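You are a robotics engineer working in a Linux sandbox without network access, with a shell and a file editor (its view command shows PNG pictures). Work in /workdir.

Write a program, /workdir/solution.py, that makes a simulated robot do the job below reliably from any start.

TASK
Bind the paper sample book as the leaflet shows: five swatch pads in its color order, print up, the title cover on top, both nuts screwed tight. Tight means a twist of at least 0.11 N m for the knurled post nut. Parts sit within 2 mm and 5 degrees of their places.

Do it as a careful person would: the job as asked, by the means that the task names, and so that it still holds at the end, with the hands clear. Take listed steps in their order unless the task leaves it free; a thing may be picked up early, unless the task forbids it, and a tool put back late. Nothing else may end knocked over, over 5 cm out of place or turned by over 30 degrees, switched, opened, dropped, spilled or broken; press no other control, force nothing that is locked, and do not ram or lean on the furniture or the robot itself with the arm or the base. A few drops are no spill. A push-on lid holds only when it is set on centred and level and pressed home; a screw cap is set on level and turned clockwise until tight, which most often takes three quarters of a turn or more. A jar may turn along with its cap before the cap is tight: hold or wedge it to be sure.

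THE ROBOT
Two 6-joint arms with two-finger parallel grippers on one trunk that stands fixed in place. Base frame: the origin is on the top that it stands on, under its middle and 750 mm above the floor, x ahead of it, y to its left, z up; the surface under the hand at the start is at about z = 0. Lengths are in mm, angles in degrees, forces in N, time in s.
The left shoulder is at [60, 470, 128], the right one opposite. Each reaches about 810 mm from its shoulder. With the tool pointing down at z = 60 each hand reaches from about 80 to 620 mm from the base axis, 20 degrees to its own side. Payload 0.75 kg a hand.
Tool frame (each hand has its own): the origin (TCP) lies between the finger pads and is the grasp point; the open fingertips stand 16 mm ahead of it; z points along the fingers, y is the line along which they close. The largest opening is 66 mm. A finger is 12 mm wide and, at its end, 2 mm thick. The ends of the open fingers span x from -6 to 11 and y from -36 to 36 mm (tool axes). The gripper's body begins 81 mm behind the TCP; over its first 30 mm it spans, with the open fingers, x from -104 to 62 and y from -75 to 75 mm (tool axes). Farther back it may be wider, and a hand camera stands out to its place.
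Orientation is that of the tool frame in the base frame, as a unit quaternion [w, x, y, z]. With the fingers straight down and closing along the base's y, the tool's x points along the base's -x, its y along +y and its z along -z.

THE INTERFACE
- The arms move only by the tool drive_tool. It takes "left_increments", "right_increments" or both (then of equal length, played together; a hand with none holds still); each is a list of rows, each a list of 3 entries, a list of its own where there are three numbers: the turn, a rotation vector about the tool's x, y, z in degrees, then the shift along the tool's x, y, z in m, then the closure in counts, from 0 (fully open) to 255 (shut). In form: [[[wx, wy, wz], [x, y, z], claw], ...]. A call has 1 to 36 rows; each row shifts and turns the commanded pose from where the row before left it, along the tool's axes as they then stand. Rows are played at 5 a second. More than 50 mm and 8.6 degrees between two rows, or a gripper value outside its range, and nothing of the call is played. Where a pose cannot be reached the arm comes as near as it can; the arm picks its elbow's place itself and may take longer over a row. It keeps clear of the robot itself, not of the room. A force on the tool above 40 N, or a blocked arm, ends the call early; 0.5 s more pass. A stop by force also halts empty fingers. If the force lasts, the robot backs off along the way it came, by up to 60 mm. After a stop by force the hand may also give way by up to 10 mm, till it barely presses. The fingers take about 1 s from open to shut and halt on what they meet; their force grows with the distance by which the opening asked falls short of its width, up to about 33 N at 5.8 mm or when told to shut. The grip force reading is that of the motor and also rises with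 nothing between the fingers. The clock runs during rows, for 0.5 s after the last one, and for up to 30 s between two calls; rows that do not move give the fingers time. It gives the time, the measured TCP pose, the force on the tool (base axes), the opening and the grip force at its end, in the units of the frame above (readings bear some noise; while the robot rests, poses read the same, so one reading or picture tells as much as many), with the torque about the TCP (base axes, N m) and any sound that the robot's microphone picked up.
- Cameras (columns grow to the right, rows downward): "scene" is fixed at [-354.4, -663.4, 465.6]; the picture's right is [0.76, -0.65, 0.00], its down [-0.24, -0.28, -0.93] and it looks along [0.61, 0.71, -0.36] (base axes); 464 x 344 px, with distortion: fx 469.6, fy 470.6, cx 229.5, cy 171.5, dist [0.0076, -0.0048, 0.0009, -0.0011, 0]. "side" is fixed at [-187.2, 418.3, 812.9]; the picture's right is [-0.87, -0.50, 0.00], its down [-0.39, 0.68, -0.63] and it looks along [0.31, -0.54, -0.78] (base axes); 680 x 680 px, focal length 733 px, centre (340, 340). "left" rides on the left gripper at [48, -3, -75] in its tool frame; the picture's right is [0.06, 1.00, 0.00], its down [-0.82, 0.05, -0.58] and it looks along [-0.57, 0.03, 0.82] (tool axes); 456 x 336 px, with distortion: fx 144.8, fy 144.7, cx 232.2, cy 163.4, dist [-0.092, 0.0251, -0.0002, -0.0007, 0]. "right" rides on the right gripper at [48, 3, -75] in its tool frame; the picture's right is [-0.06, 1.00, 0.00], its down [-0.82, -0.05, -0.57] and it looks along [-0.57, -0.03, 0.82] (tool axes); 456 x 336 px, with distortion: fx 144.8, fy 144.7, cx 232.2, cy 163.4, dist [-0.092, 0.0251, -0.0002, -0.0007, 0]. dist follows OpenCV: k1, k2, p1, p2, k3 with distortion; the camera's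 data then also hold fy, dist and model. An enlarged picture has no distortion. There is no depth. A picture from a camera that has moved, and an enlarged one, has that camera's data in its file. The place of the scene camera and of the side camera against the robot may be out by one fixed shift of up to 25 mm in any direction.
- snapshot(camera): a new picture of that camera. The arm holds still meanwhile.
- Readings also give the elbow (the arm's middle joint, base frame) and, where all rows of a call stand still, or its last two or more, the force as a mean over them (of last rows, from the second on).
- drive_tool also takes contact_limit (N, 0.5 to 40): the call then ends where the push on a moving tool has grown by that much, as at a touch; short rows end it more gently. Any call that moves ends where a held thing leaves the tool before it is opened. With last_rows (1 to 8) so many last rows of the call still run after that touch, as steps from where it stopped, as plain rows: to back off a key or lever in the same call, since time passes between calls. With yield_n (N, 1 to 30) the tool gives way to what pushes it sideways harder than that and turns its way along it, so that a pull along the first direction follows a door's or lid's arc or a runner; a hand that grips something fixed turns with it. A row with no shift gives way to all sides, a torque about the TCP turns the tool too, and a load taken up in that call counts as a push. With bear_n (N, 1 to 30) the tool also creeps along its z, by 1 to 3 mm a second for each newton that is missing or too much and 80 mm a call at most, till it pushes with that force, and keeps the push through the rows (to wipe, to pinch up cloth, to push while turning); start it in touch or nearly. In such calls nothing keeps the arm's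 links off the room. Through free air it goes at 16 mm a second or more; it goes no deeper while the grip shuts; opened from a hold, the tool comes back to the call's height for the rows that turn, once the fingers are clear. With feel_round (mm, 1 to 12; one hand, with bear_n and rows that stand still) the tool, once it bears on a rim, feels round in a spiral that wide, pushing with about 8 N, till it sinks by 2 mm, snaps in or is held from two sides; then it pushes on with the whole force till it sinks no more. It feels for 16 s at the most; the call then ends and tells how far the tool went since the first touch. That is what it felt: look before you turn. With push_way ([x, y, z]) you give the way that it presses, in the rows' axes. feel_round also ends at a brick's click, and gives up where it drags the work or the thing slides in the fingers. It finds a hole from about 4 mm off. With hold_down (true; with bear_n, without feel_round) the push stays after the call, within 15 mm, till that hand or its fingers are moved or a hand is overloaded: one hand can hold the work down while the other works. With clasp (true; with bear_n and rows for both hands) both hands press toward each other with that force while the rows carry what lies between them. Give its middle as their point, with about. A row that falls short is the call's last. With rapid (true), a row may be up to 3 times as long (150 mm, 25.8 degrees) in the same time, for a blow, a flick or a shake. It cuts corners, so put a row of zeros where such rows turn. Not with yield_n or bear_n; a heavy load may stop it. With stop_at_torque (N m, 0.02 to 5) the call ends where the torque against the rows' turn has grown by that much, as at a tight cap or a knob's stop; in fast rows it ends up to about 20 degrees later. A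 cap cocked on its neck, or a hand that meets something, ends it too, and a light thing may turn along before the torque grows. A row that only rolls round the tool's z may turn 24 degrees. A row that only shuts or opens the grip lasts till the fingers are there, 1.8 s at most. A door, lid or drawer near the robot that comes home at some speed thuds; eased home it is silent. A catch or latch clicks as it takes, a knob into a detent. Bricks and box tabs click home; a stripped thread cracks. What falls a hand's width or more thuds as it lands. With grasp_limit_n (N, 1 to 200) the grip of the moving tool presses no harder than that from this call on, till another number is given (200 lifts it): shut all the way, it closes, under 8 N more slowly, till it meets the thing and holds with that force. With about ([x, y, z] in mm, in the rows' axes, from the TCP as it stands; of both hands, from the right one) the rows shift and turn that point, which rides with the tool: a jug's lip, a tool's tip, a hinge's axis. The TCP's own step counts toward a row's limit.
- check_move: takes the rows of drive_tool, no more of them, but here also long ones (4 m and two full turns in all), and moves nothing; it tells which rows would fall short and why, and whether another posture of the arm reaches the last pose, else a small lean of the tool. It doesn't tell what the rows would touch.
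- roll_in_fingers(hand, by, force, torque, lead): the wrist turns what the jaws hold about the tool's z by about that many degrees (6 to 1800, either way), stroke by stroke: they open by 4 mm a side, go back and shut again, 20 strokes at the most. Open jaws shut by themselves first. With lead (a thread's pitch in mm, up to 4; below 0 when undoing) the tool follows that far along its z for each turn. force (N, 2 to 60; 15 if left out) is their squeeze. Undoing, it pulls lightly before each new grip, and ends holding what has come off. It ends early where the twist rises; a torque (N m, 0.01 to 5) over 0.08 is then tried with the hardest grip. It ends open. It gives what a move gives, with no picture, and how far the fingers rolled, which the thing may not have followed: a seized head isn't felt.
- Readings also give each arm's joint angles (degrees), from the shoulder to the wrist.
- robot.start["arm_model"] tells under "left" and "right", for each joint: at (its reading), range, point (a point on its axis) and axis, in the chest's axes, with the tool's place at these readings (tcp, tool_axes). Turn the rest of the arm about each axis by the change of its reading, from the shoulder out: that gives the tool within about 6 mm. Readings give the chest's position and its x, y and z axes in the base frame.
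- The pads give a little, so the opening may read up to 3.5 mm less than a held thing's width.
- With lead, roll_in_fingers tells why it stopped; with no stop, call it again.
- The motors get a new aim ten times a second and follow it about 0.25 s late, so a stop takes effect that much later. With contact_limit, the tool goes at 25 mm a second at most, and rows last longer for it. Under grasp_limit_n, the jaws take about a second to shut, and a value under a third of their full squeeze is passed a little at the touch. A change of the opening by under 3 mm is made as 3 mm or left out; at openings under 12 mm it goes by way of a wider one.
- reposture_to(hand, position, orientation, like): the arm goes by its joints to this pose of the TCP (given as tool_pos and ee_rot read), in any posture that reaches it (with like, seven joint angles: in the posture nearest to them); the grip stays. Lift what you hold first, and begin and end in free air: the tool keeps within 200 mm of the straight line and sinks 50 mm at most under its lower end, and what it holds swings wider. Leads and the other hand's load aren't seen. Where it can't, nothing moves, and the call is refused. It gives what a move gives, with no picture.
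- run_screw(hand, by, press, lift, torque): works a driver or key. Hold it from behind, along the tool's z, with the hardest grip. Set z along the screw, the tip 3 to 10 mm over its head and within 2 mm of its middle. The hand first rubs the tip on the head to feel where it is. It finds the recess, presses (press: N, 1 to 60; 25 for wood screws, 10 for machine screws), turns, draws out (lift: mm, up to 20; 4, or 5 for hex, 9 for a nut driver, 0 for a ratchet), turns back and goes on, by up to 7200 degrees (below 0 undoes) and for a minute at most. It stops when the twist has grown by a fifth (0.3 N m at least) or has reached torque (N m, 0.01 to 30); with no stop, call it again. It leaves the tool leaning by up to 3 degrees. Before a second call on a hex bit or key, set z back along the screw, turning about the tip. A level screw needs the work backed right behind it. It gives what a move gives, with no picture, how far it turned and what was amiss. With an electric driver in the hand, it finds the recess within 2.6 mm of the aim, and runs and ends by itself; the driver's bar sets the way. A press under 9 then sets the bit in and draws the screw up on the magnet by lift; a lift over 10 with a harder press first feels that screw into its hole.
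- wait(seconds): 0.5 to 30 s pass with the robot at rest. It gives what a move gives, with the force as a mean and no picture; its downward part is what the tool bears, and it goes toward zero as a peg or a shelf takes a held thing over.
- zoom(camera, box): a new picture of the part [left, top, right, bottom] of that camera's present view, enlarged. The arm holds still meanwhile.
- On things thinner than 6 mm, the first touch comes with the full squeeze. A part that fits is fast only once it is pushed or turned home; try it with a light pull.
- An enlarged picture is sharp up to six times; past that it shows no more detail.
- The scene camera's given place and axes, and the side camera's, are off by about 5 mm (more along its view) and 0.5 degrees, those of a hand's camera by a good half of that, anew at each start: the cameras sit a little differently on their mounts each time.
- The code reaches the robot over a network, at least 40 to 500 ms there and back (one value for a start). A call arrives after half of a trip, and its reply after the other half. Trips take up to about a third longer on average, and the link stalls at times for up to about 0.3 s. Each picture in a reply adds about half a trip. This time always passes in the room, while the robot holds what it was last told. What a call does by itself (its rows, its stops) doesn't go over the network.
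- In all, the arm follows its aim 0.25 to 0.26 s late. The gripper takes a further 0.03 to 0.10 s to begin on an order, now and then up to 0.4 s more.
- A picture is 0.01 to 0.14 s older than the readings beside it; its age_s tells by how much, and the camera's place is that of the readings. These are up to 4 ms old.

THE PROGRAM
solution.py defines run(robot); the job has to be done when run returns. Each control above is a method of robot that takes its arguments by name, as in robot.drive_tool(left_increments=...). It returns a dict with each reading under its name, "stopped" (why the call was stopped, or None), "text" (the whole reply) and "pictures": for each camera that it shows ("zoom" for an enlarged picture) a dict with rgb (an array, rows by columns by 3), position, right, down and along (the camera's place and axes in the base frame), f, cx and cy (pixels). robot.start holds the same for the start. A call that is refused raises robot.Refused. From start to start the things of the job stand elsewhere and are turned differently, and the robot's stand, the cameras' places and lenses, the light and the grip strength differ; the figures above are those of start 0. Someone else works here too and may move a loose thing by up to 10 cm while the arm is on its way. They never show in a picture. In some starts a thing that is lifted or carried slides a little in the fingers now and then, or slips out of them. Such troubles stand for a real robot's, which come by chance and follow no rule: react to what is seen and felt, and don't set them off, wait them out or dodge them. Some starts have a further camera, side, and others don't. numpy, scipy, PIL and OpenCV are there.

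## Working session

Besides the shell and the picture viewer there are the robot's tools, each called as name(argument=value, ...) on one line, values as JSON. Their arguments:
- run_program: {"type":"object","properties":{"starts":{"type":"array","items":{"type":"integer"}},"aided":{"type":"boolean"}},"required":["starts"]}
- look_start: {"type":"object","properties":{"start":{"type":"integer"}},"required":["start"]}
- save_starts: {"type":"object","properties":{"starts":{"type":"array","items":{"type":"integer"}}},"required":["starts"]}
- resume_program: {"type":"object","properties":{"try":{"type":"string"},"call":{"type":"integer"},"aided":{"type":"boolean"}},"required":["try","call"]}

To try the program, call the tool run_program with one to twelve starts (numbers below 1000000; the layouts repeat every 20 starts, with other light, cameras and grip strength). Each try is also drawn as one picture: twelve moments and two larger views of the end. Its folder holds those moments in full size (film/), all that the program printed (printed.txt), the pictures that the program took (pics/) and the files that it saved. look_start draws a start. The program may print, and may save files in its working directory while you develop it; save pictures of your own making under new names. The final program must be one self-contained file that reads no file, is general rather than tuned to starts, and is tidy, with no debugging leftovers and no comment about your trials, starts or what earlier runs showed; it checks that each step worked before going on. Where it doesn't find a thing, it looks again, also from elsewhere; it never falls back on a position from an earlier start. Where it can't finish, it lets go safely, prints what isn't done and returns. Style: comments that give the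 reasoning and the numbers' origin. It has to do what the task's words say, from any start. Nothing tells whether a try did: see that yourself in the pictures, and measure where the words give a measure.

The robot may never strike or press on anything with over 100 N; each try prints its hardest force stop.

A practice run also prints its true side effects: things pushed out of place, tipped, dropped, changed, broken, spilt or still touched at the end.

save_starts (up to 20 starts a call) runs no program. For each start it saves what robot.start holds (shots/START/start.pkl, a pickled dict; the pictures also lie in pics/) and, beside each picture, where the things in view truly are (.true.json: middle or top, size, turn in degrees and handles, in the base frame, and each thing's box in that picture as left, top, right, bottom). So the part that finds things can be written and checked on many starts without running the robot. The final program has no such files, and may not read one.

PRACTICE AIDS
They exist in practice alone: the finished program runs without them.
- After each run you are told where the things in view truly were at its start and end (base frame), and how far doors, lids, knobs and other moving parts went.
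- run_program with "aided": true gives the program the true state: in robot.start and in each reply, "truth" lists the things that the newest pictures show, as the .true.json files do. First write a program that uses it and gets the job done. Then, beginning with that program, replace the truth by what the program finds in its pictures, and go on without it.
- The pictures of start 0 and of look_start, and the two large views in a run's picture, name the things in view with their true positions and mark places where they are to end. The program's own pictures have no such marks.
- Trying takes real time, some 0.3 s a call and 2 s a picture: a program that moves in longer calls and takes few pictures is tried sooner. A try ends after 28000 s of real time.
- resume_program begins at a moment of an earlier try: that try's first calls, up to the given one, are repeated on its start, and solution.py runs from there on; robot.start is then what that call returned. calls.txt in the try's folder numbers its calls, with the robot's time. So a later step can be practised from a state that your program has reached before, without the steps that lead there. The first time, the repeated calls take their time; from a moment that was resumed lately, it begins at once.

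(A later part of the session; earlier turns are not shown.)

```bash
cd /workdir && cat src/c_see.py
```

```text
# ---------------------------------------------------------------- the things (sizes in mm, measured in enlarged pictures)

# Colours as (log red/green, log green/blue), which shade leaves alone: each in cool light, and in sunshine.
COLOURS = {
    "purple": ((0.24, -0.44), (0.41, -0.30)), "red": ((0.75, 0.05), (0.97, 0.19)),
    "green": ((-0.31, 0.38), (-0.15, 0.51)), "yellow": ((0.12, 0.77), (0.25, 0.94)),
    "orange": ((0.42, 0.57), (0.58, 0.76)), "white": ((-0.01, 0.03), (0.06, 0.09)),
    "navy": ((-0.15, -0.27), (0.0, -0.12)), "wood": ((0.25, 0.11), (0.52, 0.43)),
    "board": ((0.09, 0.19), (0.21, 0.35)), "table": ((0.03, 0.35), (0.19, 0.52)),
}
PAD_COLOURS = ["purple", "red", "green", "yellow", "orange", "white"]

BOARD_TOP = 12.0        # above the table
BATTEN_TOP = 20.0       # where the pads and the title cover lie at first
BACK_TOP = 14.5
POST_HEIGHT = 50.7      # above the back cover
PAD = (146.0, 50.0, 8.0)
COVER = (150.0, 54.0, 3.0)
HOLES = np.array([[48.0, 16.0, 0.0], [-48.0, 16.0, 0.0]])   # from the middle of the printed face; posts alike
HOLE_RADIUS, POST_RADIUS = 2.9, 2.5
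NUT_RADIUS, BORE_RADIUS = 8.9, 2.8
FINGERTIP = 16.0        # ahead of the TCP


def circle(radius, centre=(0, 0, 0), count=24):
    a = np.arange(count) * 2 * np.pi / count
    return np.c_[radius * np.cos(a), radius * np.sin(a), np.zeros(count)] + centre


def slab(size, rounding=3.0, top=(0, 0, 0)):
    """Corner points of a plate with rounded corners, from the middle of its top face."""
    arcs = circle(rounding, count=12) @ pose(turn=(0, 0, 15))[:3, :3]
    face = arcs + np.sign(arcs) * [size[0] / 2 - rounding, size[1] / 2 - rounding, 0] + top
    return np.vstack([face, face - [0, 0, size[2]]])


def rod(radius, bottom, top):
    return np.vstack([circle(radius, bottom, 48), circle(radius, top, 48)])


class Outline:
    """A convex piece of a thing. The fit looks for its silhouette.

    kind: "solid" has the colour inside, "hole" has it outside, "edge" is any sharp step."""

    def __init__(self, corners, colour=None, kind="solid", spacing=4.0):
        self.corners, self.colour, self.kind, self.spacing = np.asarray(corners, float), colour, kind, spacing

    def samples(self, view, T):
        """Points on the silhouette (in the thing's frame), and the outward normals in the picture."""
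        pixels = view.project(apply(T, self.corners))
        hull = cv2.convexHull(pixels.astype(np.float32), returnPoints=False)[:, 0]
        a, b = hull, np.roll(hull, -1)
        along = pixels[b] - pixels[a]
        ends = np.cumsum(np.linalg.norm(along, axis=1))
        count = int(np.clip(ends[-1] / self.spacing, 10, 240))
        way = (np.arange(count) + 0.5) * ends[-1] / count
        k = np.searchsorted(ends, way)
        part = 1 - (ends[k] - way) / np.linalg.norm(along[k], axis=1)
        points = self.corners[a[k]] + part[:, None] * (self.corners[b[k]] - self.corners[a[k]])
        return points, unit(along[k])[:, ::-1] * [1, -1]


def fingers(opening):
    """The fingers' ends in the tool frame: the tip's two corners, and the edges that run back from them."""
    corners = np.array([[9.7, 0, 16], [-0.3, 0, 16], [16.4, 31.8, -32], [-11.7, 0, -51], [0, 50, -55]])
    return [Outline((corners + [0, opening / 2, 0]) * [1, side, 1], "black", spacing=3.0) for side in (-1, 1)]


# The two wooden corners that the back cover lies in, and a post's end from its flat tip down.
NEST = [Outline(slab((31.7, 72.4, 3), 0.3, (68.35 * end, 0, 0.7)), "wood") for end in (-1, 1)]
POST_END = [Outline(circle(1.55), spacing=2.5),
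            Outline(np.vstack([circle(1.55), rod(POST_RADIUS, (0, 0, -7), (0, 0, -1))]), spacing=3.0)]
# A nut's frame: its middle, with z toward the closed end, which is domed by 1 mm.
BORE = np.array([0, 0, -7.0])
NUT_BODY = np.vstack([rod(NUT_RADIUS, BORE, (0, 0, 6)), circle(6, -BORE)])
NUT = [Outline(NUT_BODY, "brass", spacing=3.0)]
# Over the book a nut's side mirrors the dark cover, and only its top looks like brass.
NUT_OVER_BOOK = [Outline(NUT_BODY, kind="edge", spacing=3.0), Outline(circle(NUT_RADIUS, (0, 0, 6), 48), "brass", spacing=3.0)]
HALF_TURN = pose(turn=(0, 0, 180))
OTHER_END = pose(turn=(180, 0, 0))
LABEL = np.array([(x, y, 0) for x in range(-40, 41, 5) for y in (-3, 0, 3)])   # white on the title cover only

# The leaflet's frame: the middle of its dark picture "from above", x to the right, y up the sheet. Its marks
# are that picture and the back cover of step 1; steps 2 to 6 each show the next pad in full colour.
LEAFLET_LEAN, LEAFLET_HEIGHT = 63.0, 42.0
LEAFLET_MARKS = [Outline([(-91, -33, 0), (91, -33, 0), (91, 33, 0), (-91, 33, 0)], "ink"),
                 Outline([(-298, 170, 0), (-280, 183, 0), (-209, 156, 0), (-227, 143, 0)], "ink", spacing=2.0)]
LEAFLET_PADS = np.array([(-153, 183, 0), (-54, 182, 0), (44, 181, 0), (-253, 99, 0), (-153, 99, 0)])


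class Part:
    """A swatch pad or a cover. Its frame: the middle of the printed face, x along it, y toward the holes."""

    def __init__(self, name, colour, size):
        self.name, self.colour, self.size, self.thickness = name, colour, size, size[2]
        self.body = [Outline(slab(size), colour)]
        self.holes = [Outline(circle(HOLE_RADIUS, hole), colour, "hole", 2.0) for hole in HOLES]


# ---------------------------------------------------------------- pictures

class View:
    """An enlarged picture (it has no distortion), and the pose of its camera."""

    def __init__(self, picture, camera):
        self.camera, self.f, self.centre = camera, picture["f"], np.array([picture["cx"], picture["cy"]])
        self.rgb = cv2.GaussianBlur(picture["rgb"].astype(np.float32), (0, 0), 0.7)
        self.shape = self.rgb.shape[:2]
        logs = np.log(cv2.GaussianBlur(self.rgb, (0, 0), 0.7) + 8)      # + 8 quiets the grain in the dark
        self.tint = logs[..., :2] - logs[..., 1:]
        self.distance = {}
        for name, ends in COLOURS.items():
            cool, warm = np.float32(ends)
            warmth = np.clip((self.tint - cool) @ (warm - cool) / np.sum((warm - cool) ** 2), 0, 1)
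            self.distance[name] = np.linalg.norm(self.tint - cool - warmth[..., None] * (warm - cool), axis=2)
        self.hidden = np.zeros(self.shape, np.uint8)
        self.known = {}

    def project(self, points):
        seen = apply(inverse(self.camera), points)
        return self.f * seen[..., :2] / np.maximum(seen[..., 2:], 1) + self.centre

    def on_plane(self, pixels, plane):
        """Where the rays through these pixels meet the x-y plane of a pose, in that pose's frame."""
        camera = inverse(plane) @ self.camera
        flat = (np.asarray(pixels, float) - self.centre) / self.f
        rays = np.concatenate([flat, np.ones_like(flat[..., :1])], axis=-1) @ camera[:3, :3].T
        return camera[:3, 3] - rays * camera[2, 3] / np.minimum(rays[..., 2:], -0.05)

    def hide(self, points):
        hull = cv2.convexHull(np.clip(self.project(points), -5000, 5000).astype(np.int32))
        cv2.fillConvexPoly(self.hidden, hull, 1)

    def hide_all_but(self, points):
        window = np.ones_like(self.hidden)
        cv2.fillConvexPoly(window, cv2.convexHull(np.round(self.project(points)).astype(np.int32)), 0)
        self.hidden |= window

    def pick(self, image, pixels):
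        x, y = np.moveaxis(np.asarray(pixels, np.float32).reshape(len(pixels), -1, 2), -1, 0)
        values = cv2.remap(image, x, y, cv2.INTER_LINEAR, borderMode=cv2.BORDER_REPLICATE)
        return values.reshape(np.shape(pixels)[:-1] + image.shape[2:])

    def shows(self, pixels, margin=3):
        inside = np.all((pixels > margin) & (pixels < np.array(self.shape[::-1]) - 1 - margin), axis=-1)
        return inside & (self.pick(self.hidden, pixels) == 0)

    def likeness(self, colour):
        """From 0 to 1 for each pixel: whether this is the nearest of the known colours."""
        if colour not in self.known:
            if colour == "black":
                lead = 0.3 * np.log(0.5 * np.median(self.rgb) / (self.rgb.max(axis=2) + 1))
            elif colour == "ink":           # much darker than the paper round it, in sun or shade
                light = self.rgb.max(axis=2) + 1
                lead = 0.3 * np.log(0.55 * cv2.morphologyEx(light, cv2.MORPH_CLOSE, np.ones((61, 61))) / light)
            elif colour == "brass":         # like the yellow paper, but redder, and paler in its gleam
                lead = np.minimum(self.tint[..., 1] - 0.59, 0.5 * self.tint[..., 1] + 0.05 - self.tint[..., 0])
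            else:
                lead = np.min([d for name, d in self.distance.items() if name != colour], 0) - self.distance[colour]
            self.known[colour] = (0.5 + 0.5 * np.tanh(lead / 0.06)).astype(np.float32)
        return self.known[colour]

    def blobs(self, colour, least, gaps=0):
        """The outlines (pixels) of the patches of one colour, largest first; gaps of so many pixels are bridged."""
        mask = ((self.likeness(colour) > 0.5) & (self.hidden == 0)).astype(np.uint8)
        mask = cv2.morphologyEx(mask, cv2.MORPH_CLOSE, np.ones((gaps | 1, gaps | 1), np.uint8))
        mask = cv2.morphologyEx(mask, cv2.MORPH_OPEN, np.ones((3, 3), np.uint8))
        found = cv2.findContours(mask, cv2.RETR_EXTERNAL, cv2.CHAIN_APPROX_NONE)[0]
        return [c[:, 0] for c in sorted(found, key=cv2.contourArea, reverse=True) if cv2.contourArea(c) > least]


def find_edges(view, outline, T, reach):
    """Searches so many pixels to either side of a silhouette for the thing's real edge.

    Gives the points that are in view, their normals, the pixels of the edge, and how plain it is."""
    points, normals = outline.samples(view, T)
    pixels = view.project(apply(T, points))
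    seen = view.shows(pixels)
    points, normals, pixels = points[seen], normals[seen], pixels[seen]
    if not len(points):
        return points, normals, pixels, np.zeros(0)
    steps = np.arange(-reach - 3, reach + 3.1, 0.5)
    line = pixels[:, None] + steps[:, None] * normals[:, None]
    aside = normals[:, None, ::-1] * [1, -1]
    rgb = sum(view.pick(view.rgb, line + k * aside) for k in (-1, 0, 1)) / 3
    inner, outer = rgb[:, 4:-8], rgb[:, 8:-4]
    jump = np.linalg.norm(outer - inner, axis=2)
    score = jump / (np.linalg.norm(outer + inner, axis=2) / 2 + 40)
    if outline.kind == "hole":
        score *= inner.sum(axis=2) < outer.sum(axis=2)
    if outline.kind != "edge":
        like = view.pick(view.likeness(outline.colour), line)
        score *= like[:, 12:] if outline.kind == "hole" else like[:, :-12] * (1 - 0.85 * like[:, 12:])
    score *= view.shows(line[:, 6:-6], 1) * np.exp(-0.5 * (steps[6:-6] / reach) ** 2)
    rows, best = np.arange(len(points)), score.argmax(axis=1)
    strength = score[rows, best]
    for _ in range(3):      # the colour tells which edge it is, the steepest place tells where exactly
        best = np.clip(best, 1, jump.shape[1] - 2)
        best += np.argmax([jump[rows, best + k] for k in (-1, 0, 1)], axis=0) - 1
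    best = np.clip(best, 1, jump.shape[1] - 2)
    a, b, c = (jump[rows, best + k] for k in (-1, 0, 1))
    offset = steps[6:-6][best] + np.clip(0.25 * (a - c) / np.minimum(a - 2 * b + c, -1e-6), -0.5, 0.5)
    return points, normals, pixels + offset[:, None] * normals, np.clip(strength / 0.05 - 0.4, 0, 1)


class Fit:
    """The pose at which a thing's outlines lie on the edges in a picture.

    slack: how far the guess may be off, as (mm along x, y, z, degrees about them) in the thing's frame.
    share: the part of the visible outline that has an edge within 1.2 pixels; count: so many points."""

    def __init__(self, view, outlines, guess, slack, reaches=(20, 12, 7, 4, 2.5, 2.5)):
        self.T, self.share, self.count = guess, 0.0, 0
        x, slack = np.zeros(6), np.asarray(slack, float)
        for reach in reaches:
            points, normals, edges, plain = map(np.concatenate, zip(*(find_edges(view, o, self.T, reach) for o in outlines)))
            if plain.sum() < 6:
                self.share, self.count = 0.0, 0
                return

            def misses(x):
                return ((view.project(apply(guess @ pose(x[:3], x[3:]), points)) - edges) * normals).sum(axis=1)

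            scale = max(reach / 4, 0.5)
            miss = misses(x)
            J = np.transpose([(misses(x + 1e-3 * e) - miss) / 1e-3 for e in np.eye(6)])
            for soft in (3, 2, 1, 1):       # stray edges count less and less
                weight = plain / (1 + (miss / (soft * scale)) ** 2) ** 2 / (2 * scale) ** 2
                x = x - np.linalg.solve(J.T @ (J * weight[:, None]) + np.diag(slack ** -2.0),
                                        J.T @ (weight * miss) + x / slack ** 2)
                miss = misses(x)
            self.T = guess @ pose(x[:3], x[3:])
            self.count = int(np.sum((np.abs(miss) < 1.2) & (plain > 0.2)))
            self.share = self.count / len(points)


def share_on_edges(view, outlines, T, within=1.5):
    """How much of these outlines is seen where this pose puts them (0 if they are out of view)."""
    points, normals, edges, plain = map(np.concatenate, zip(*(find_edges(view, o, T, 3) for o in outlines)))
    if len(points) < 6:
        return 0.0
    return np.mean((np.linalg.norm(view.project(apply(T, points)) - edges, axis=1) < within) & (plain > 0.2))


def search(view, outlines, T, reach):
    """Tries every shift of some outlines in the picture, up to so many pixels; for small shiny things.

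    Gives the best shift, and from 0 to 1 how much of the outlines then lies on edges that run their way."""
    points, normals = map(np.concatenate, zip(*(o.samples(view, T) for o in outlines)))
    logs = np.log(cv2.GaussianBlur(view.rgb, (0, 0), 1.0) + 20)
    slopes = [cv2.Sobel(logs, cv2.CV_32F, *order) / 8 for order in ((1, 0), (0, 1))]
    steps = np.arange(-reach, reach + 1)
    shifts = np.stack(np.meshgrid(steps, steps), axis=-1).reshape(-1, 2)
    pixels = view.project(apply(T, points))[:, None] + shifts
    gx, gy = (view.pick(slope, pixels) for slope in slopes)
    nx, ny = normals.T[..., None, None]
    across, along = np.linalg.norm(gx * nx + gy * ny, axis=2), np.linalg.norm(gx * ny - gy * nx, axis=2)
    clear = np.maximum(across - along, 0) * view.shows(pixels)
    score = np.mean(clear / (clear + 0.05), axis=0)
    return shifts[score.argmax()], score.max()


def patches(view, colour, height, least=40):
    """For each patch of a colour, taken to lie level at that height: its pose, length, width, and area."""
    level, found = pose((0, 0, height)), []
    for blob in view.blobs(colour, least):
        flat = view.on_plane(blob, level)[:, :2].astype(np.float32)
        middle, (a, b), angle = cv2.minAreaRect(flat)
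        T = pose((*middle, height), (0, 0, angle if a > b else angle + 90))
        found.append((T, max(a, b), min(a, b), cv2.contourArea(flat)))
    return found


def find_slabs(view, colour, outlines, height):
    """Fits a pad or cover to each large patch of its colour; the best fits come first.

    A patch may be cut off by a finger or the picture's border, so each of its ends is tried as the true one."""
    fits = []
    for T, length, width, area in patches(view, colour, height)[:3]:
        if 0.3 < area / (PAD[0] * PAD[1]) < 2.5:
            spare = (PAD[0] - length) / 2
            for shift in (0, spare, -spare) if abs(spare) > 8 else (0,):
                fit = Fit(view, outlines, T @ pose((shift, 0, 0)), [15, 15, 15, 6, 6, 10])
                if fit.share > 0.45 and fit.count > 25 and abs(fit.T[2, 3] - height) < 30:
                    fits.append(fit)
    return sorted(fits, key=lambda fit: -fit.count * fit.share)


def find_part(view, part, height):
    """The pose of a part that lies in view, or None; and whether its holes were plain to see."""
    for fit in find_slabs(view, part.colour, part.body, height):
        label = 1 - view.pick(view.likeness("navy"), view.project(apply(fit.T, LABEL))).mean()
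        if fit.share > 0.65 and (part.colour != "navy" or label > 0.4):
            sides = [(darkness_of_holes(view, T), i, T) for i, T in enumerate((fit.T, fit.T @ HALF_TURN))]
            (less, _, _), (more, _, T) = sorted(sides)
            return T, more - less > 0.15
    return None, False


def darkness_of_holes(view, T):
    """By how much the places of the holes are darker than the paper round them (log)."""
    spots = apply(T, [np.vstack([circle(1.0, hole, 8), circle(6.0, hole, 8)]) for hole in HOLES])
    pixels = view.project(spots)
    light = np.log(view.pick(view.rgb, pixels).sum(axis=2) + 24)
    dark = np.median(light[:, 8:], axis=1) - light[:, :8].mean(axis=1)
    return np.sum(dark * view.shows(pixels).all(axis=1))


def find_back_cover(view):
    """The back cover's pose in its nest, or None. The posts tell which way round it lies."""
    posts = [Outline(rod(POST_RADIUS, hole, hole + [0, 0, POST_HEIGHT]), spacing=2.0) for hole in HOLES]
    for fit in find_slabs(view, "navy", NEST, BACK_TOP):
        if view.pick(view.likeness("navy"), view.project(apply(fit.T, LABEL))).mean() > 0.7:
            return max((fit.T, fit.T @ HALF_TURN), key=lambda T: search(view, posts, T, 3)[1])
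    return None


def spot_nuts(view, height=13):
    """Where brass patches of a nut's size are, taken to be at that height (between table and board)."""
    found = []
    for blob in view.blobs("brass", 20, round(view.f / 40)):    # gleams cut a nut into stripes
        hull, sides = cv2.moments(cv2.convexHull(blob)), cv2.minAreaRect(blob)[1]
        place = view.on_plane([hull["m10"] / hull["m00"], hull["m01"] / hull["m00"]], pose((0, 0, height)))
        place[2] = height
        radius = np.sqrt(hull["m00"] / np.pi) * apply(inverse(view.camera), place)[2] / view.f
        if 0.7 < radius / NUT_RADIUS < 1.7 and max(sides) < 2.2 * min(sides):
            found.append(place)
    return found


def amid_navy(view, place):
    """Whether a spot shows against the title cover."""
    facing = pose(place, view.camera[:3, :3])
    ring = view.project(apply(facing, circle(2 * NUT_RADIUS)))
    return np.sum(view.pick(view.likeness("navy"), ring) * view.shows(ring)) > 0.2 * view.shows(ring).sum()


def fit_nut(view, place):
    """The pose of the nut near a place, standing or lying, or None. Its ends aren't told apart here."""
    fits = []
    for spot in sorted(spot_nuts(view, place[2]), key=lambda spot: np.linalg.norm(spot - place))[:1]:
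        for height in place[2] + np.array([-6, 6]):
            middle = np.r_[view.on_plane(view.project(spot), pose((0, 0, height)))[:2], height]
            fits.append(Fit(view, NUT, pose(middle), [5, 5, 10, 6, 6, 0.01]))
            for yaw in range(0, 180, 30):
                lying = pose(middle, (0, 0, yaw)) @ pose(turn=(0, 90, 0))
                fits.append(Fit(view, NUT, lying, [10, 5, 5, 20, 6, 0.01]))
    best = max(fits, key=lambda fit: fit.share, default=None)
    P('    nutfit', best and best.share)  #DEV
    return best.T if best and best.share > 0.6 else None


def track_nut(view, guess):
    """The pose of an upright nut within some 4 mm of a guess, in the fingers or on a post; or None."""
    shift, _ = search(view, NUT_OVER_BOOK[:1], guess, 45)
    start = guess @ pose(view.on_plane(view.project(guess[:3, 3]) + shift, guess))
    fit = Fit(view, NUT_OVER_BOOK, start, [3, 3, 5, 3, 3, 0.01], (12, 7, 4, 2.5, 2.5))
    P('    track', fit.share)  #DEV
    return fit.T if fit.share > 0.65 else None


def shows_bore(view, nut):
    """Whether the end that this pose takes for the open one has a dark, sharply bounded middle."""
    bore = [Outline(circle(BORE_RADIUS, BORE), "brass", "hole", 2.0)]
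    fit = Fit(view, bore, nut, [1.5, 1.5, 0.01, 0.01, 0.01, 0.01], (10, 6, 3, 2.5))
    inner, outer = (np.median(view.pick(view.rgb, view.project(apply(fit.T, circle(radius, BORE)))).sum(axis=1)) + 24
                    for radius in (BORE_RADIUS - 0.7, BORE_RADIUS + 0.7))
    P('    bore', fit.share, inner / outer)  #DEV
    return fit.share > 0.6 and inner < 0.7 * outer


def read_leaflet(view):
    """The five pads' colours from the bottom of the book up, and the leaflet's pose; None if they aren't plain."""
    along_pad = np.array([(x, y - 0.38 * x, 0) for x in range(-20, 21, 4) for y in (-2, 2)])
    for blob in view.blobs("ink", 300)[:12]:
        x, y, _ = view.on_plane(cv2.minAreaRect(blob)[0], pose((0, 0, LEAFLET_HEIGHT)))
        for yaw in (-90, -110, -70) if np.hypot(x, y) < 1200 else ():
            T = pose((x, y, LEAFLET_HEIGHT), (0, 0, yaw)) @ pose(turn=(LEAFLET_LEAN, 0, 0))
            for marks in LEAFLET_MARKS[:1], LEAFLET_MARKS:
                T = Fit(view, marks, T, [40, 40, 40, 3, 10, 5]).T
            pixels = view.project(apply(T, LEAFLET_PADS[:, None] + along_pad))
            if min(share_on_edges(view, [mark], T) for mark in LEAFLET_MARKS) > 0.5 and view.shows(pixels).all():
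                distances = np.array([np.median(view.pick(view.distance[name], pixels), axis=1) for name in PAD_COLOURS])
                order = [PAD_COLOURS[k] for k in distances.argmin(axis=0)]
                best, second = np.sort(distances, axis=0)[:2]
                P('   ', order, best, second)  #DEV
                if len(set(order)) == len(order) and np.all(best < 0.6 * second):
                    return order, T
    return None
```

```bash
cd /workdir && cat src/d_hand.py src/e_book.py
```

```text
# ---------------------------------------------------------------- a hand with its camera

class Hand(Arm):
    """Things are measured in the tool frame and at close range, where the arm's own errors drop out."""

    NEAR = (70, 0, 396, 240)        # the part of the picture that shows a whole pad, in the fingers or under them
    CLEAR = 115.0                   # the TCP's height: posts 65, fingertips 16, sag and a pivoted load 34
    PARKED = (270, 270, 230, 90)    # x, y to its own side, z, yaw: out of the other arm's way, looking inward
    PAD_FORCE = 25                  # holds a pad against the 5 N pushes that bring it down the posts
    HARDEST = 200

    def __init__(self, robot, hand):
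        super().__init__(robot, hand)
        picture = robot.start["pictures"][hand]
        axes = Rotation.from_matrix(np.transpose([picture["right"], picture["down"], picture["along"]]))
        self.mount = inverse(self.as_read) @ pose(picture["position"], axes.as_matrix())
        self.mount_known = False
        self.lens = picture
        self.taken_at = None        # the joint angles at which its load was picked up

    def look(self, box=NEAR, tag=None):
        """An enlarged picture, with the fingers masked out."""
        if not self.rested:
            self.read(self.robot.wait(seconds=0.5))
            self.rested = True
        self.note(tag, self.q.copy(), self.bend.copy(), self.mount.copy(), self.width)  #DEV
        picture = self.robot.zoom(camera=self.hand, box=list(box))["pictures"]["zoom"]
        if not self.mount_known:
            # The camera sits some 3 mm off its given place; its own fingers show by how much.
            fit = Fit(View(picture, self.mount), fingers(self.width), np.eye(4), [3, 3, 3, 0.01, 0.01, 0.01])
            if fit.share > 0.8 and fit.count > 100:
                self.mount, self.mount_known = inverse(fit.T) @ self.mount, True
        view = View(picture, self.at @ self.mount)
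        margin = 1.5 if self.mount_known else 6
        for finger in fingers(self.width - 2 * margin):
            view.hide(apply(self.at, finger.corners + [margin, 0, margin]))
        return view

    def look_closely(self, point, tag=None):
        """The sharpest enlargement (six times) round a point."""
        lens, seen = self.lens, apply(inverse(self.at @ self.mount), point)
        flat = seen[:2] / seen[2]
        flat *= 1 + np.polyval([0.025, -0.092, 0], flat @ flat)     # the lens's k2 and k1
        size = np.array(lens["rgb"].shape[1::-1])
        corner = np.clip(lens["f"] * flat + [lens["cx"], lens["cy"]] - size / 12, 0, size * 5 / 6)
        return self.look(np.round(np.r_[corner, corner + size / 6]).astype(int).tolist(), tag)

    def levelled(self, T):
        """Takes a measured thing to lie level, which shows the wrist's bend; gives the thing's pose anew."""
        thing = inverse(self.at) @ T
        if lean(T) < 10:            # more than the arm's errors can explain
            self.level(thing)
        return self.at @ thing

    def station(self, x, y, z, yaw, tilt=0):
        """A pose that is given for the left hand, and mirrored for the right one."""
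        return pointing_down((x, y * self.side, z), yaw * self.side, tilt)

    def distance_to(self, place):
        return np.linalg.norm((place - self.shoulder)[:2])

    def gets_to(self, T):
        return self.reaches(T, raised(T, self.CLEAR - T[2, 3]))

    def within_reach(self, T):
        """A pose for looking, drawn toward the shoulder if need be: a far thing's first sighting is rough."""
        inward = unit((self.shoulder - T[:3, 3]) * [1, 1, 0])
        return next(filter(self.gets_to, (pose(inward * way) @ T for way in range(0, 61, 10))), T)

    def travel(self, goal):
        """Goes to a pose; further sideways only at a height where the fingers and their load clear the posts."""
        here = self.at
        way = difference(goal, here)
        if np.linalg.norm(way[:2]) > 12 or abs(way[5]) > 10:
            self.rise()
            if goal[2, 3] < self.CLEAR - 12:
                self.move(raised(goal, self.CLEAR - goal[2, 3]))
        self.move(goal, step=35 if self.at[2, 3] > 150 or np.linalg.norm(way[:2]) > 12 else 15)

    def rise(self):
        here = self.at
        if here[2, 3] < self.CLEAR - 12:
            self.move(self.within_reach(raised(here, self.CLEAR - here[2, 3])), step=15)

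    def park(self):
        goal = self.station(*self.PARKED)
        if np.abs(difference(goal, self.at)).max() > 15:
            self.travel(goal)

    def shut_on(self, name, width, force):
        """Shuts the fingers on a thing of that width; the pads give, so the opening reads up to 3.5 mm less."""
        self.grip(0, force)
        self.taken_at = self.q.copy()
        P('  grip', self.width, self.reply[self.hand + '_grip_force'])  #DEV
        if not width - 5 < self.width < width + 2:
            raise Trouble("the fingers missed the " + name)

    def release(self):
        self.taken_at = None
        if self.claw == 255:
            self.grip(min(self.width + 20, self.OPENING))

    def let_go(self):
        """After a mishap: puts a load back where it came from, and rises with open fingers."""
        if self.taken_at is not None and self.width > 5 and np.abs(self.q - self.taken_at).max() > 0.5:
            try:
                origin = self.forward(self.taken_at)
                self.travel(raised(origin, 14))
                self.touch_down(origin)
            except Trouble as trouble:
                print("While putting a thing back:", trouble)
        self.release()
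        self.rise()
        if self.claw:
            self.grip(self.OPENING)

    def holding(self, part, guess):
        """The pose of a part in the fingers (tool frame); it may have slid or pivoted since the guess."""
        if self.width > part.size[1] - 5:
            view = self.look(tag='held')
            for slid in ((0, 0), (8, 0), (-8, 0), (0, 12), (0, -12), (0, 25), (0, -25)):
                start = self.at @ pose((slid[0], 0, 0)) @ guess @ pose(turn=(0, slid[1], 0))
                fit = Fit(view, part.body, start, [5, 2, 4, 2, 6, 2])
                fit = Fit(view, part.body + part.holes, fit.T, [3] * 6, (7, 4, 2.5, 2.5))
                if fit.share > 0.7 and share_on_edges(view, part.holes, fit.T) > 0.4:
                    P('    held', fit.share, difference(inverse(self.at) @ fit.T, guess), self.width)  #DEV
                    return inverse(self.at) @ fit.T
        raise Trouble("the %s is not in the fingers" % part.name)

    def holding_nut(self, guess):
        """The same for an upright nut."""
        if self.width > 2 * NUT_RADIUS - 5:
            nut = track_nut(self.look_closely(apply(self.at, guess[:3, 3]), 'heldnut'), self.at @ guess)
            if nut is not None:
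                P('    heldnut', (inverse(self.at) @ nut)[:3, 3], lean(nut), self.width)  #DEV
                return inverse(self.at) @ nut
        raise Trouble("the nut is not in the fingers")

    def pick(self, part, T, grasp):
        """Finds a part near pose T, and grips it at that pose of its frame. Returns its pose in the fingers."""

        def over():     # in the last joint's gap of 18 degrees the fingers have to turn the part a little
            poses = [T @ pose(turn=(0, 0, turn)) @ grasp for turn in (0, 10, -10)]
            return next(filter(self.gets_to, poses), poses[0])

        for _ in range(6):
            self.travel(self.within_reach(raised(over(), 52)))
            view = self.look(tag='part')
            found, holes_seen = find_part(view, part, T[2, 3])
            if found is None:
                break
            if holes_seen:
                found = self.levelled(Fit(view, part.body + part.holes, found, [3] * 6, (4, 2.5, 2.5)).T)
            change, T = difference(found, T), found
            P('  part', change, holes_seen)  #DEV
            if holes_seen and np.linalg.norm(change[:2]) < 14 and abs(change[5]) < 10:
                angle = self.hover(over(), 14, HOLES * [1, 0, 0], 1.5)
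                fit = Fit(self.look(tag='still'), part.body, T, [4, 4, 4, 2, 2, 3])     # someone may have moved it
                P('  still', fit.share, difference(fit.T, T))  #DEV
                if fit.share > 0.65 and np.linalg.norm(difference(fit.T, T)[:2]) < 5:
                    self.sink(angle, T[2, 3] - fit.T[2, 3])
                    self.shut_on(part.name, part.size[1], self.PAD_FORCE)
                    return inverse(grasp)
        raise Trouble("the %s is not where it was seen" % part.name)


# ---------------------------------------------------------------- the book

class Book:
    """The back cover and what lies on it. Its frame is the back cover's, like that of a part."""

    def __init__(self):
        self.parts, self.sighting = [], None
        self.measured = {}      # for each hand: the pose as that hand finds it, and the hand's bend there
        self.measured_by = None

    @property
    def height(self):
        return sum(part.thickness for part in self.parts)

    def find(self, view):
        """The book's pose in a picture, or None."""
        if not self.parts:
            return find_back_cover(view)
        top = self.parts[-1]
        for fit in find_slabs(view, top.colour, top.body, BACK_TOP + self.height):
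            T = fit.T @ pose((0, 0, -self.height))
            return max((T, T @ HALF_TURN), key=lambda T: T[:3, 0] @ self.sighting[:3, 0])
        return None

    def start_from(self, sighting):
        self.sighting = pose((*sighting[:2, 3], BACK_TOP), (0, 0, heading(sighting)))
        self.measured, self.measured_by = {}, None

    def as_seen_by(self, hand):
        return self.measured[hand][0] if hand in self.measured else self.sighting

    def pose_for(self, hand):
        """The same, for work at the book: the hand takes up the bend that it has there."""
        if hand in self.measured:
            hand.bend = self.measured[hand][1].copy()
        return self.as_seen_by(hand)

    def grasp(self, hand):
        """The tool's pose in a part's frame: across its middle, the camera toward the arm's own side.

        The fingertips reach 8 mm down: to the underside of a pad, and 3 mm short of the board for the
        thin cover. The fingers' middle is 2.5 mm off the TCP."""
        toward_arm = self.sighting[:3, 0] @ (hand.shoulder - self.sighting[:3, 3]) > 0
        return pose((0, 0, FINGERTIP - 8), (0, 0, 0 if toward_arm else 180)) @ pose((-2.5, 0, 0), (180, 0, 0))

    def look_at(self, hand, extra=0):
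        """Brings the empty hand to where it will hold the next part over the posts, and looks down."""
        for extra in (extra,) if hand in self.measured else (35, extra):
            hand.travel(hand.within_reach(self.pose_for(hand) @ pose((0, 0, POST_HEIGHT + 17 + extra)) @ self.grasp(hand)))
            view = hand.look(tag='stack')
            if hand not in self.measured:
                T = self.find(view)
                if T is None or T[:3, 0] @ self.sighting[:3, 0] < 0:
                    raise Trouble("the book is not where it was seen")
                self.measured[hand] = hand.levelled(T), hand.bend.copy()
        return view

    def post_ends(self, hand, view):
        """The book's frame raised to the posts' tips, as its top shows it."""
        # A single pad is hard to tell from the back cover's rim round it, but it leaves the nest in view.
        outlines, height = (self.parts[-1].body, self.height) if len(self.parts) > 1 else (NEST, 0)
        fit = Fit(view, outlines, self.pose_for(hand) @ pose((0, 0, height)), [5, 5, 3, 2, 2, 3])
        P('  top', fit.share)  #DEV
        if fit.share < 0.5:
            raise Trouble("the top of the book does not look as it should")
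        return hand.levelled(fit.T) @ pose((0, 0, POST_HEIGHT - height))

    def measure(self, hand, view):
        """Finds the book's pose anew: height and lean from its top, place and heading from the posts' tips."""
        ends = self.post_ends(hand, view)
        tips = np.array([hole + find_tip(hand, ends @ pose(hole)) for hole in HOLES])
        # The tips are 96 mm apart; that tells how far along their lines of sight they lie.
        camera = apply(inverse(ends), view.camera[:3, 3])
        tips = camera + (tips - camera) * 96 / np.linalg.norm(tips[0] - tips[1])
        x, y, _ = tips[0] - tips[1]
        change = pose(tips.mean(axis=0), (0, 0, np.degrees(np.arctan2(y, x)))) @ pose(-HOLES.mean(axis=0))
        P('  book', difference(change, np.eye(4)), hand.bend[3:5])  #DEV
        if np.abs(difference(change, np.eye(4))).max() < 3:     # else a gleam was taken for a tip
            ends = ends @ change
        self.measured[hand], self.measured_by = (ends @ pose((0, 0, -POST_HEIGHT)), hand.bend.copy()), hand

    def tip_through_hole(self, hand, part, held, T):
        """How far the near post truly is from where pose T has it; the load bends the wrist by 0.7 mm or so."""
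        hole = max(HOLES, key=lambda hole: apply(held, hole)[0])
        view = hand.look_closely(apply(hand.at @ held, hole), 'through')
        for depth in (0, part.thickness):       # only what shows through both ends of the hole counts
            view.hide_all_but(apply(hand.at @ held, circle(HOLE_RADIUS - 0.35, hole - [0, 0, depth])))
        tip = T @ pose(hole + [0, 0, POST_HEIGHT])
        shift, score = search(view, POST_END, tip, 16)
        off = tip[:3, :3] @ view.on_plane(view.project(tip[:3, 3]) + shift, tip)
        P('  through', score, off)  #DEV
        return off if score > 0.1 else np.zeros(3)

    def thread(self, hand, part, held):
        """Sets a held part on both posts. Returns its pose in the fingers."""
        hand.rise()
        T, mouths = self.pose_for(hand), HOLES - [0, 0, part.thickness]
        on_tips = pose((0, 0, POST_HEIGHT + part.thickness))
        hand.travel(raised(T @ on_tips @ inverse(held), 25))
        for _ in range(3):
            held = hand.holding(part, held)
            # The chamfer takes a hole that is up to 1.4 mm off.
            hand.hover(T @ on_tips @ inverse(held), 4, apply(held, mouths), 1.0)
            held = hand.holding(part, held)
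            T = pose(self.tip_through_hole(hand, part, held, T)) @ T
            angle = hand.hover(T @ on_tips @ inverse(held), 4, apply(held, mouths), 0.45)
            hand.sink(angle, 6)
            held = hand.holding(part, held)
            depths = POST_HEIGHT - apply(inverse(T) @ hand.at @ held, mouths)[:, 2]
            P('  sunk', depths, difference(inverse(T) @ hand.at @ held, on_tips))  #DEV
            if depths.min() > 2.0:
                self.measured[hand] = T, hand.bend.copy()
                return held
            hand.move(raised(hand.at, 20))
        raise Trouble("the holes of the %s missed the posts" % part.name)

    def lower(self, hand, part, held):
        """Brings a threaded part down and lets go.

        The holes' rims can catch where the thread ends, and a hard push then wedges the part; so it goes
        in steps of 7 mm, which push with about 5 N, and is shaken on the way."""
        hand.taken_at = None        # from here on the posts keep it
        place, stalls = self.pose_for(hand) @ pose((0, 0, self.height + part.thickness)), 0
        while stalls < 4:
            goal = place @ inverse(held)
            gap = (hand.at - goal)[2, 3]
            if gap < 0.5 or (gap < 2 and stalls):
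                break
            hand.shake_toward(raised(goal, gap - 7))
            P('    step', gap, difference(hand.at, goal), hand.force)  #DEV
            if (hand.at - goal)[2, 3] > gap - 2:
                stalls += 1
                held = hand.holding(part, held)
        hand.release()

    def seat(self, hand, part, extra=0):
        """Checks that a part lies flat on the one below; one that hangs on the posts is taken and lowered again."""
        place = pose((0, 0, self.height + part.thickness))
        for _ in range(5):
            view = self.look_at(hand, extra)
            T = self.pose_for(hand)
            fits = [Fit(view, part.body, T @ raised(place, gap), [2, 2, 10, 4, 4, 1])
                    for gap in np.arange(0, POST_HEIGHT - self.height, 10)]
            fit = max(fits, key=lambda fit: fit.share)
            off = apply(inverse(T @ place) @ fit.T, HOLES) - HOLES
            P('  seat', fit.share, off.ravel(), difference(fit.T, T @ place)[3:])  #DEV
            if fit.share < 0.6 or np.abs(off[:, :2]).max() > 5:
                raise Trouble("the %s is not on the posts" % part.name)
            if extra:
                extra = 0
            elif off[:, 2].max() < (2 if self.parts else 4.5):      # the first pad's edge blurs with the cover's
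                self.parts.append(part)
                self.measured_by = None
                return self.measure(hand, view)
            else:
                grasp = fit.T @ raised(self.grasp(hand), 2)
                hand.sink(hand.hover(grasp, 14, HOLES * [1, 0, 0], 1.5))
                held = inverse(hand.at) @ fit.T
                hand.shut_on(part.name, part.size[1], hand.PAD_FORCE)
                hand.taken_at = None
                self.lower(hand, part, hand.holding(part, held))
        raise Trouble("the %s hangs on the posts" % part.name)


def find_tip(hand, tip):
    """How far a post's tip lies from that pose, in its level plane; nothing if the tip isn't plain to see."""
    view = hand.look_closely(tip[:3, 3], 'post')
    shift, score = search(view, POST_END, tip, 26)
    P('    tip', score, shift)  #DEV
    return view.on_plane(view.project(tip[:3, 3]) + shift * (score > 0.35), tip)
```

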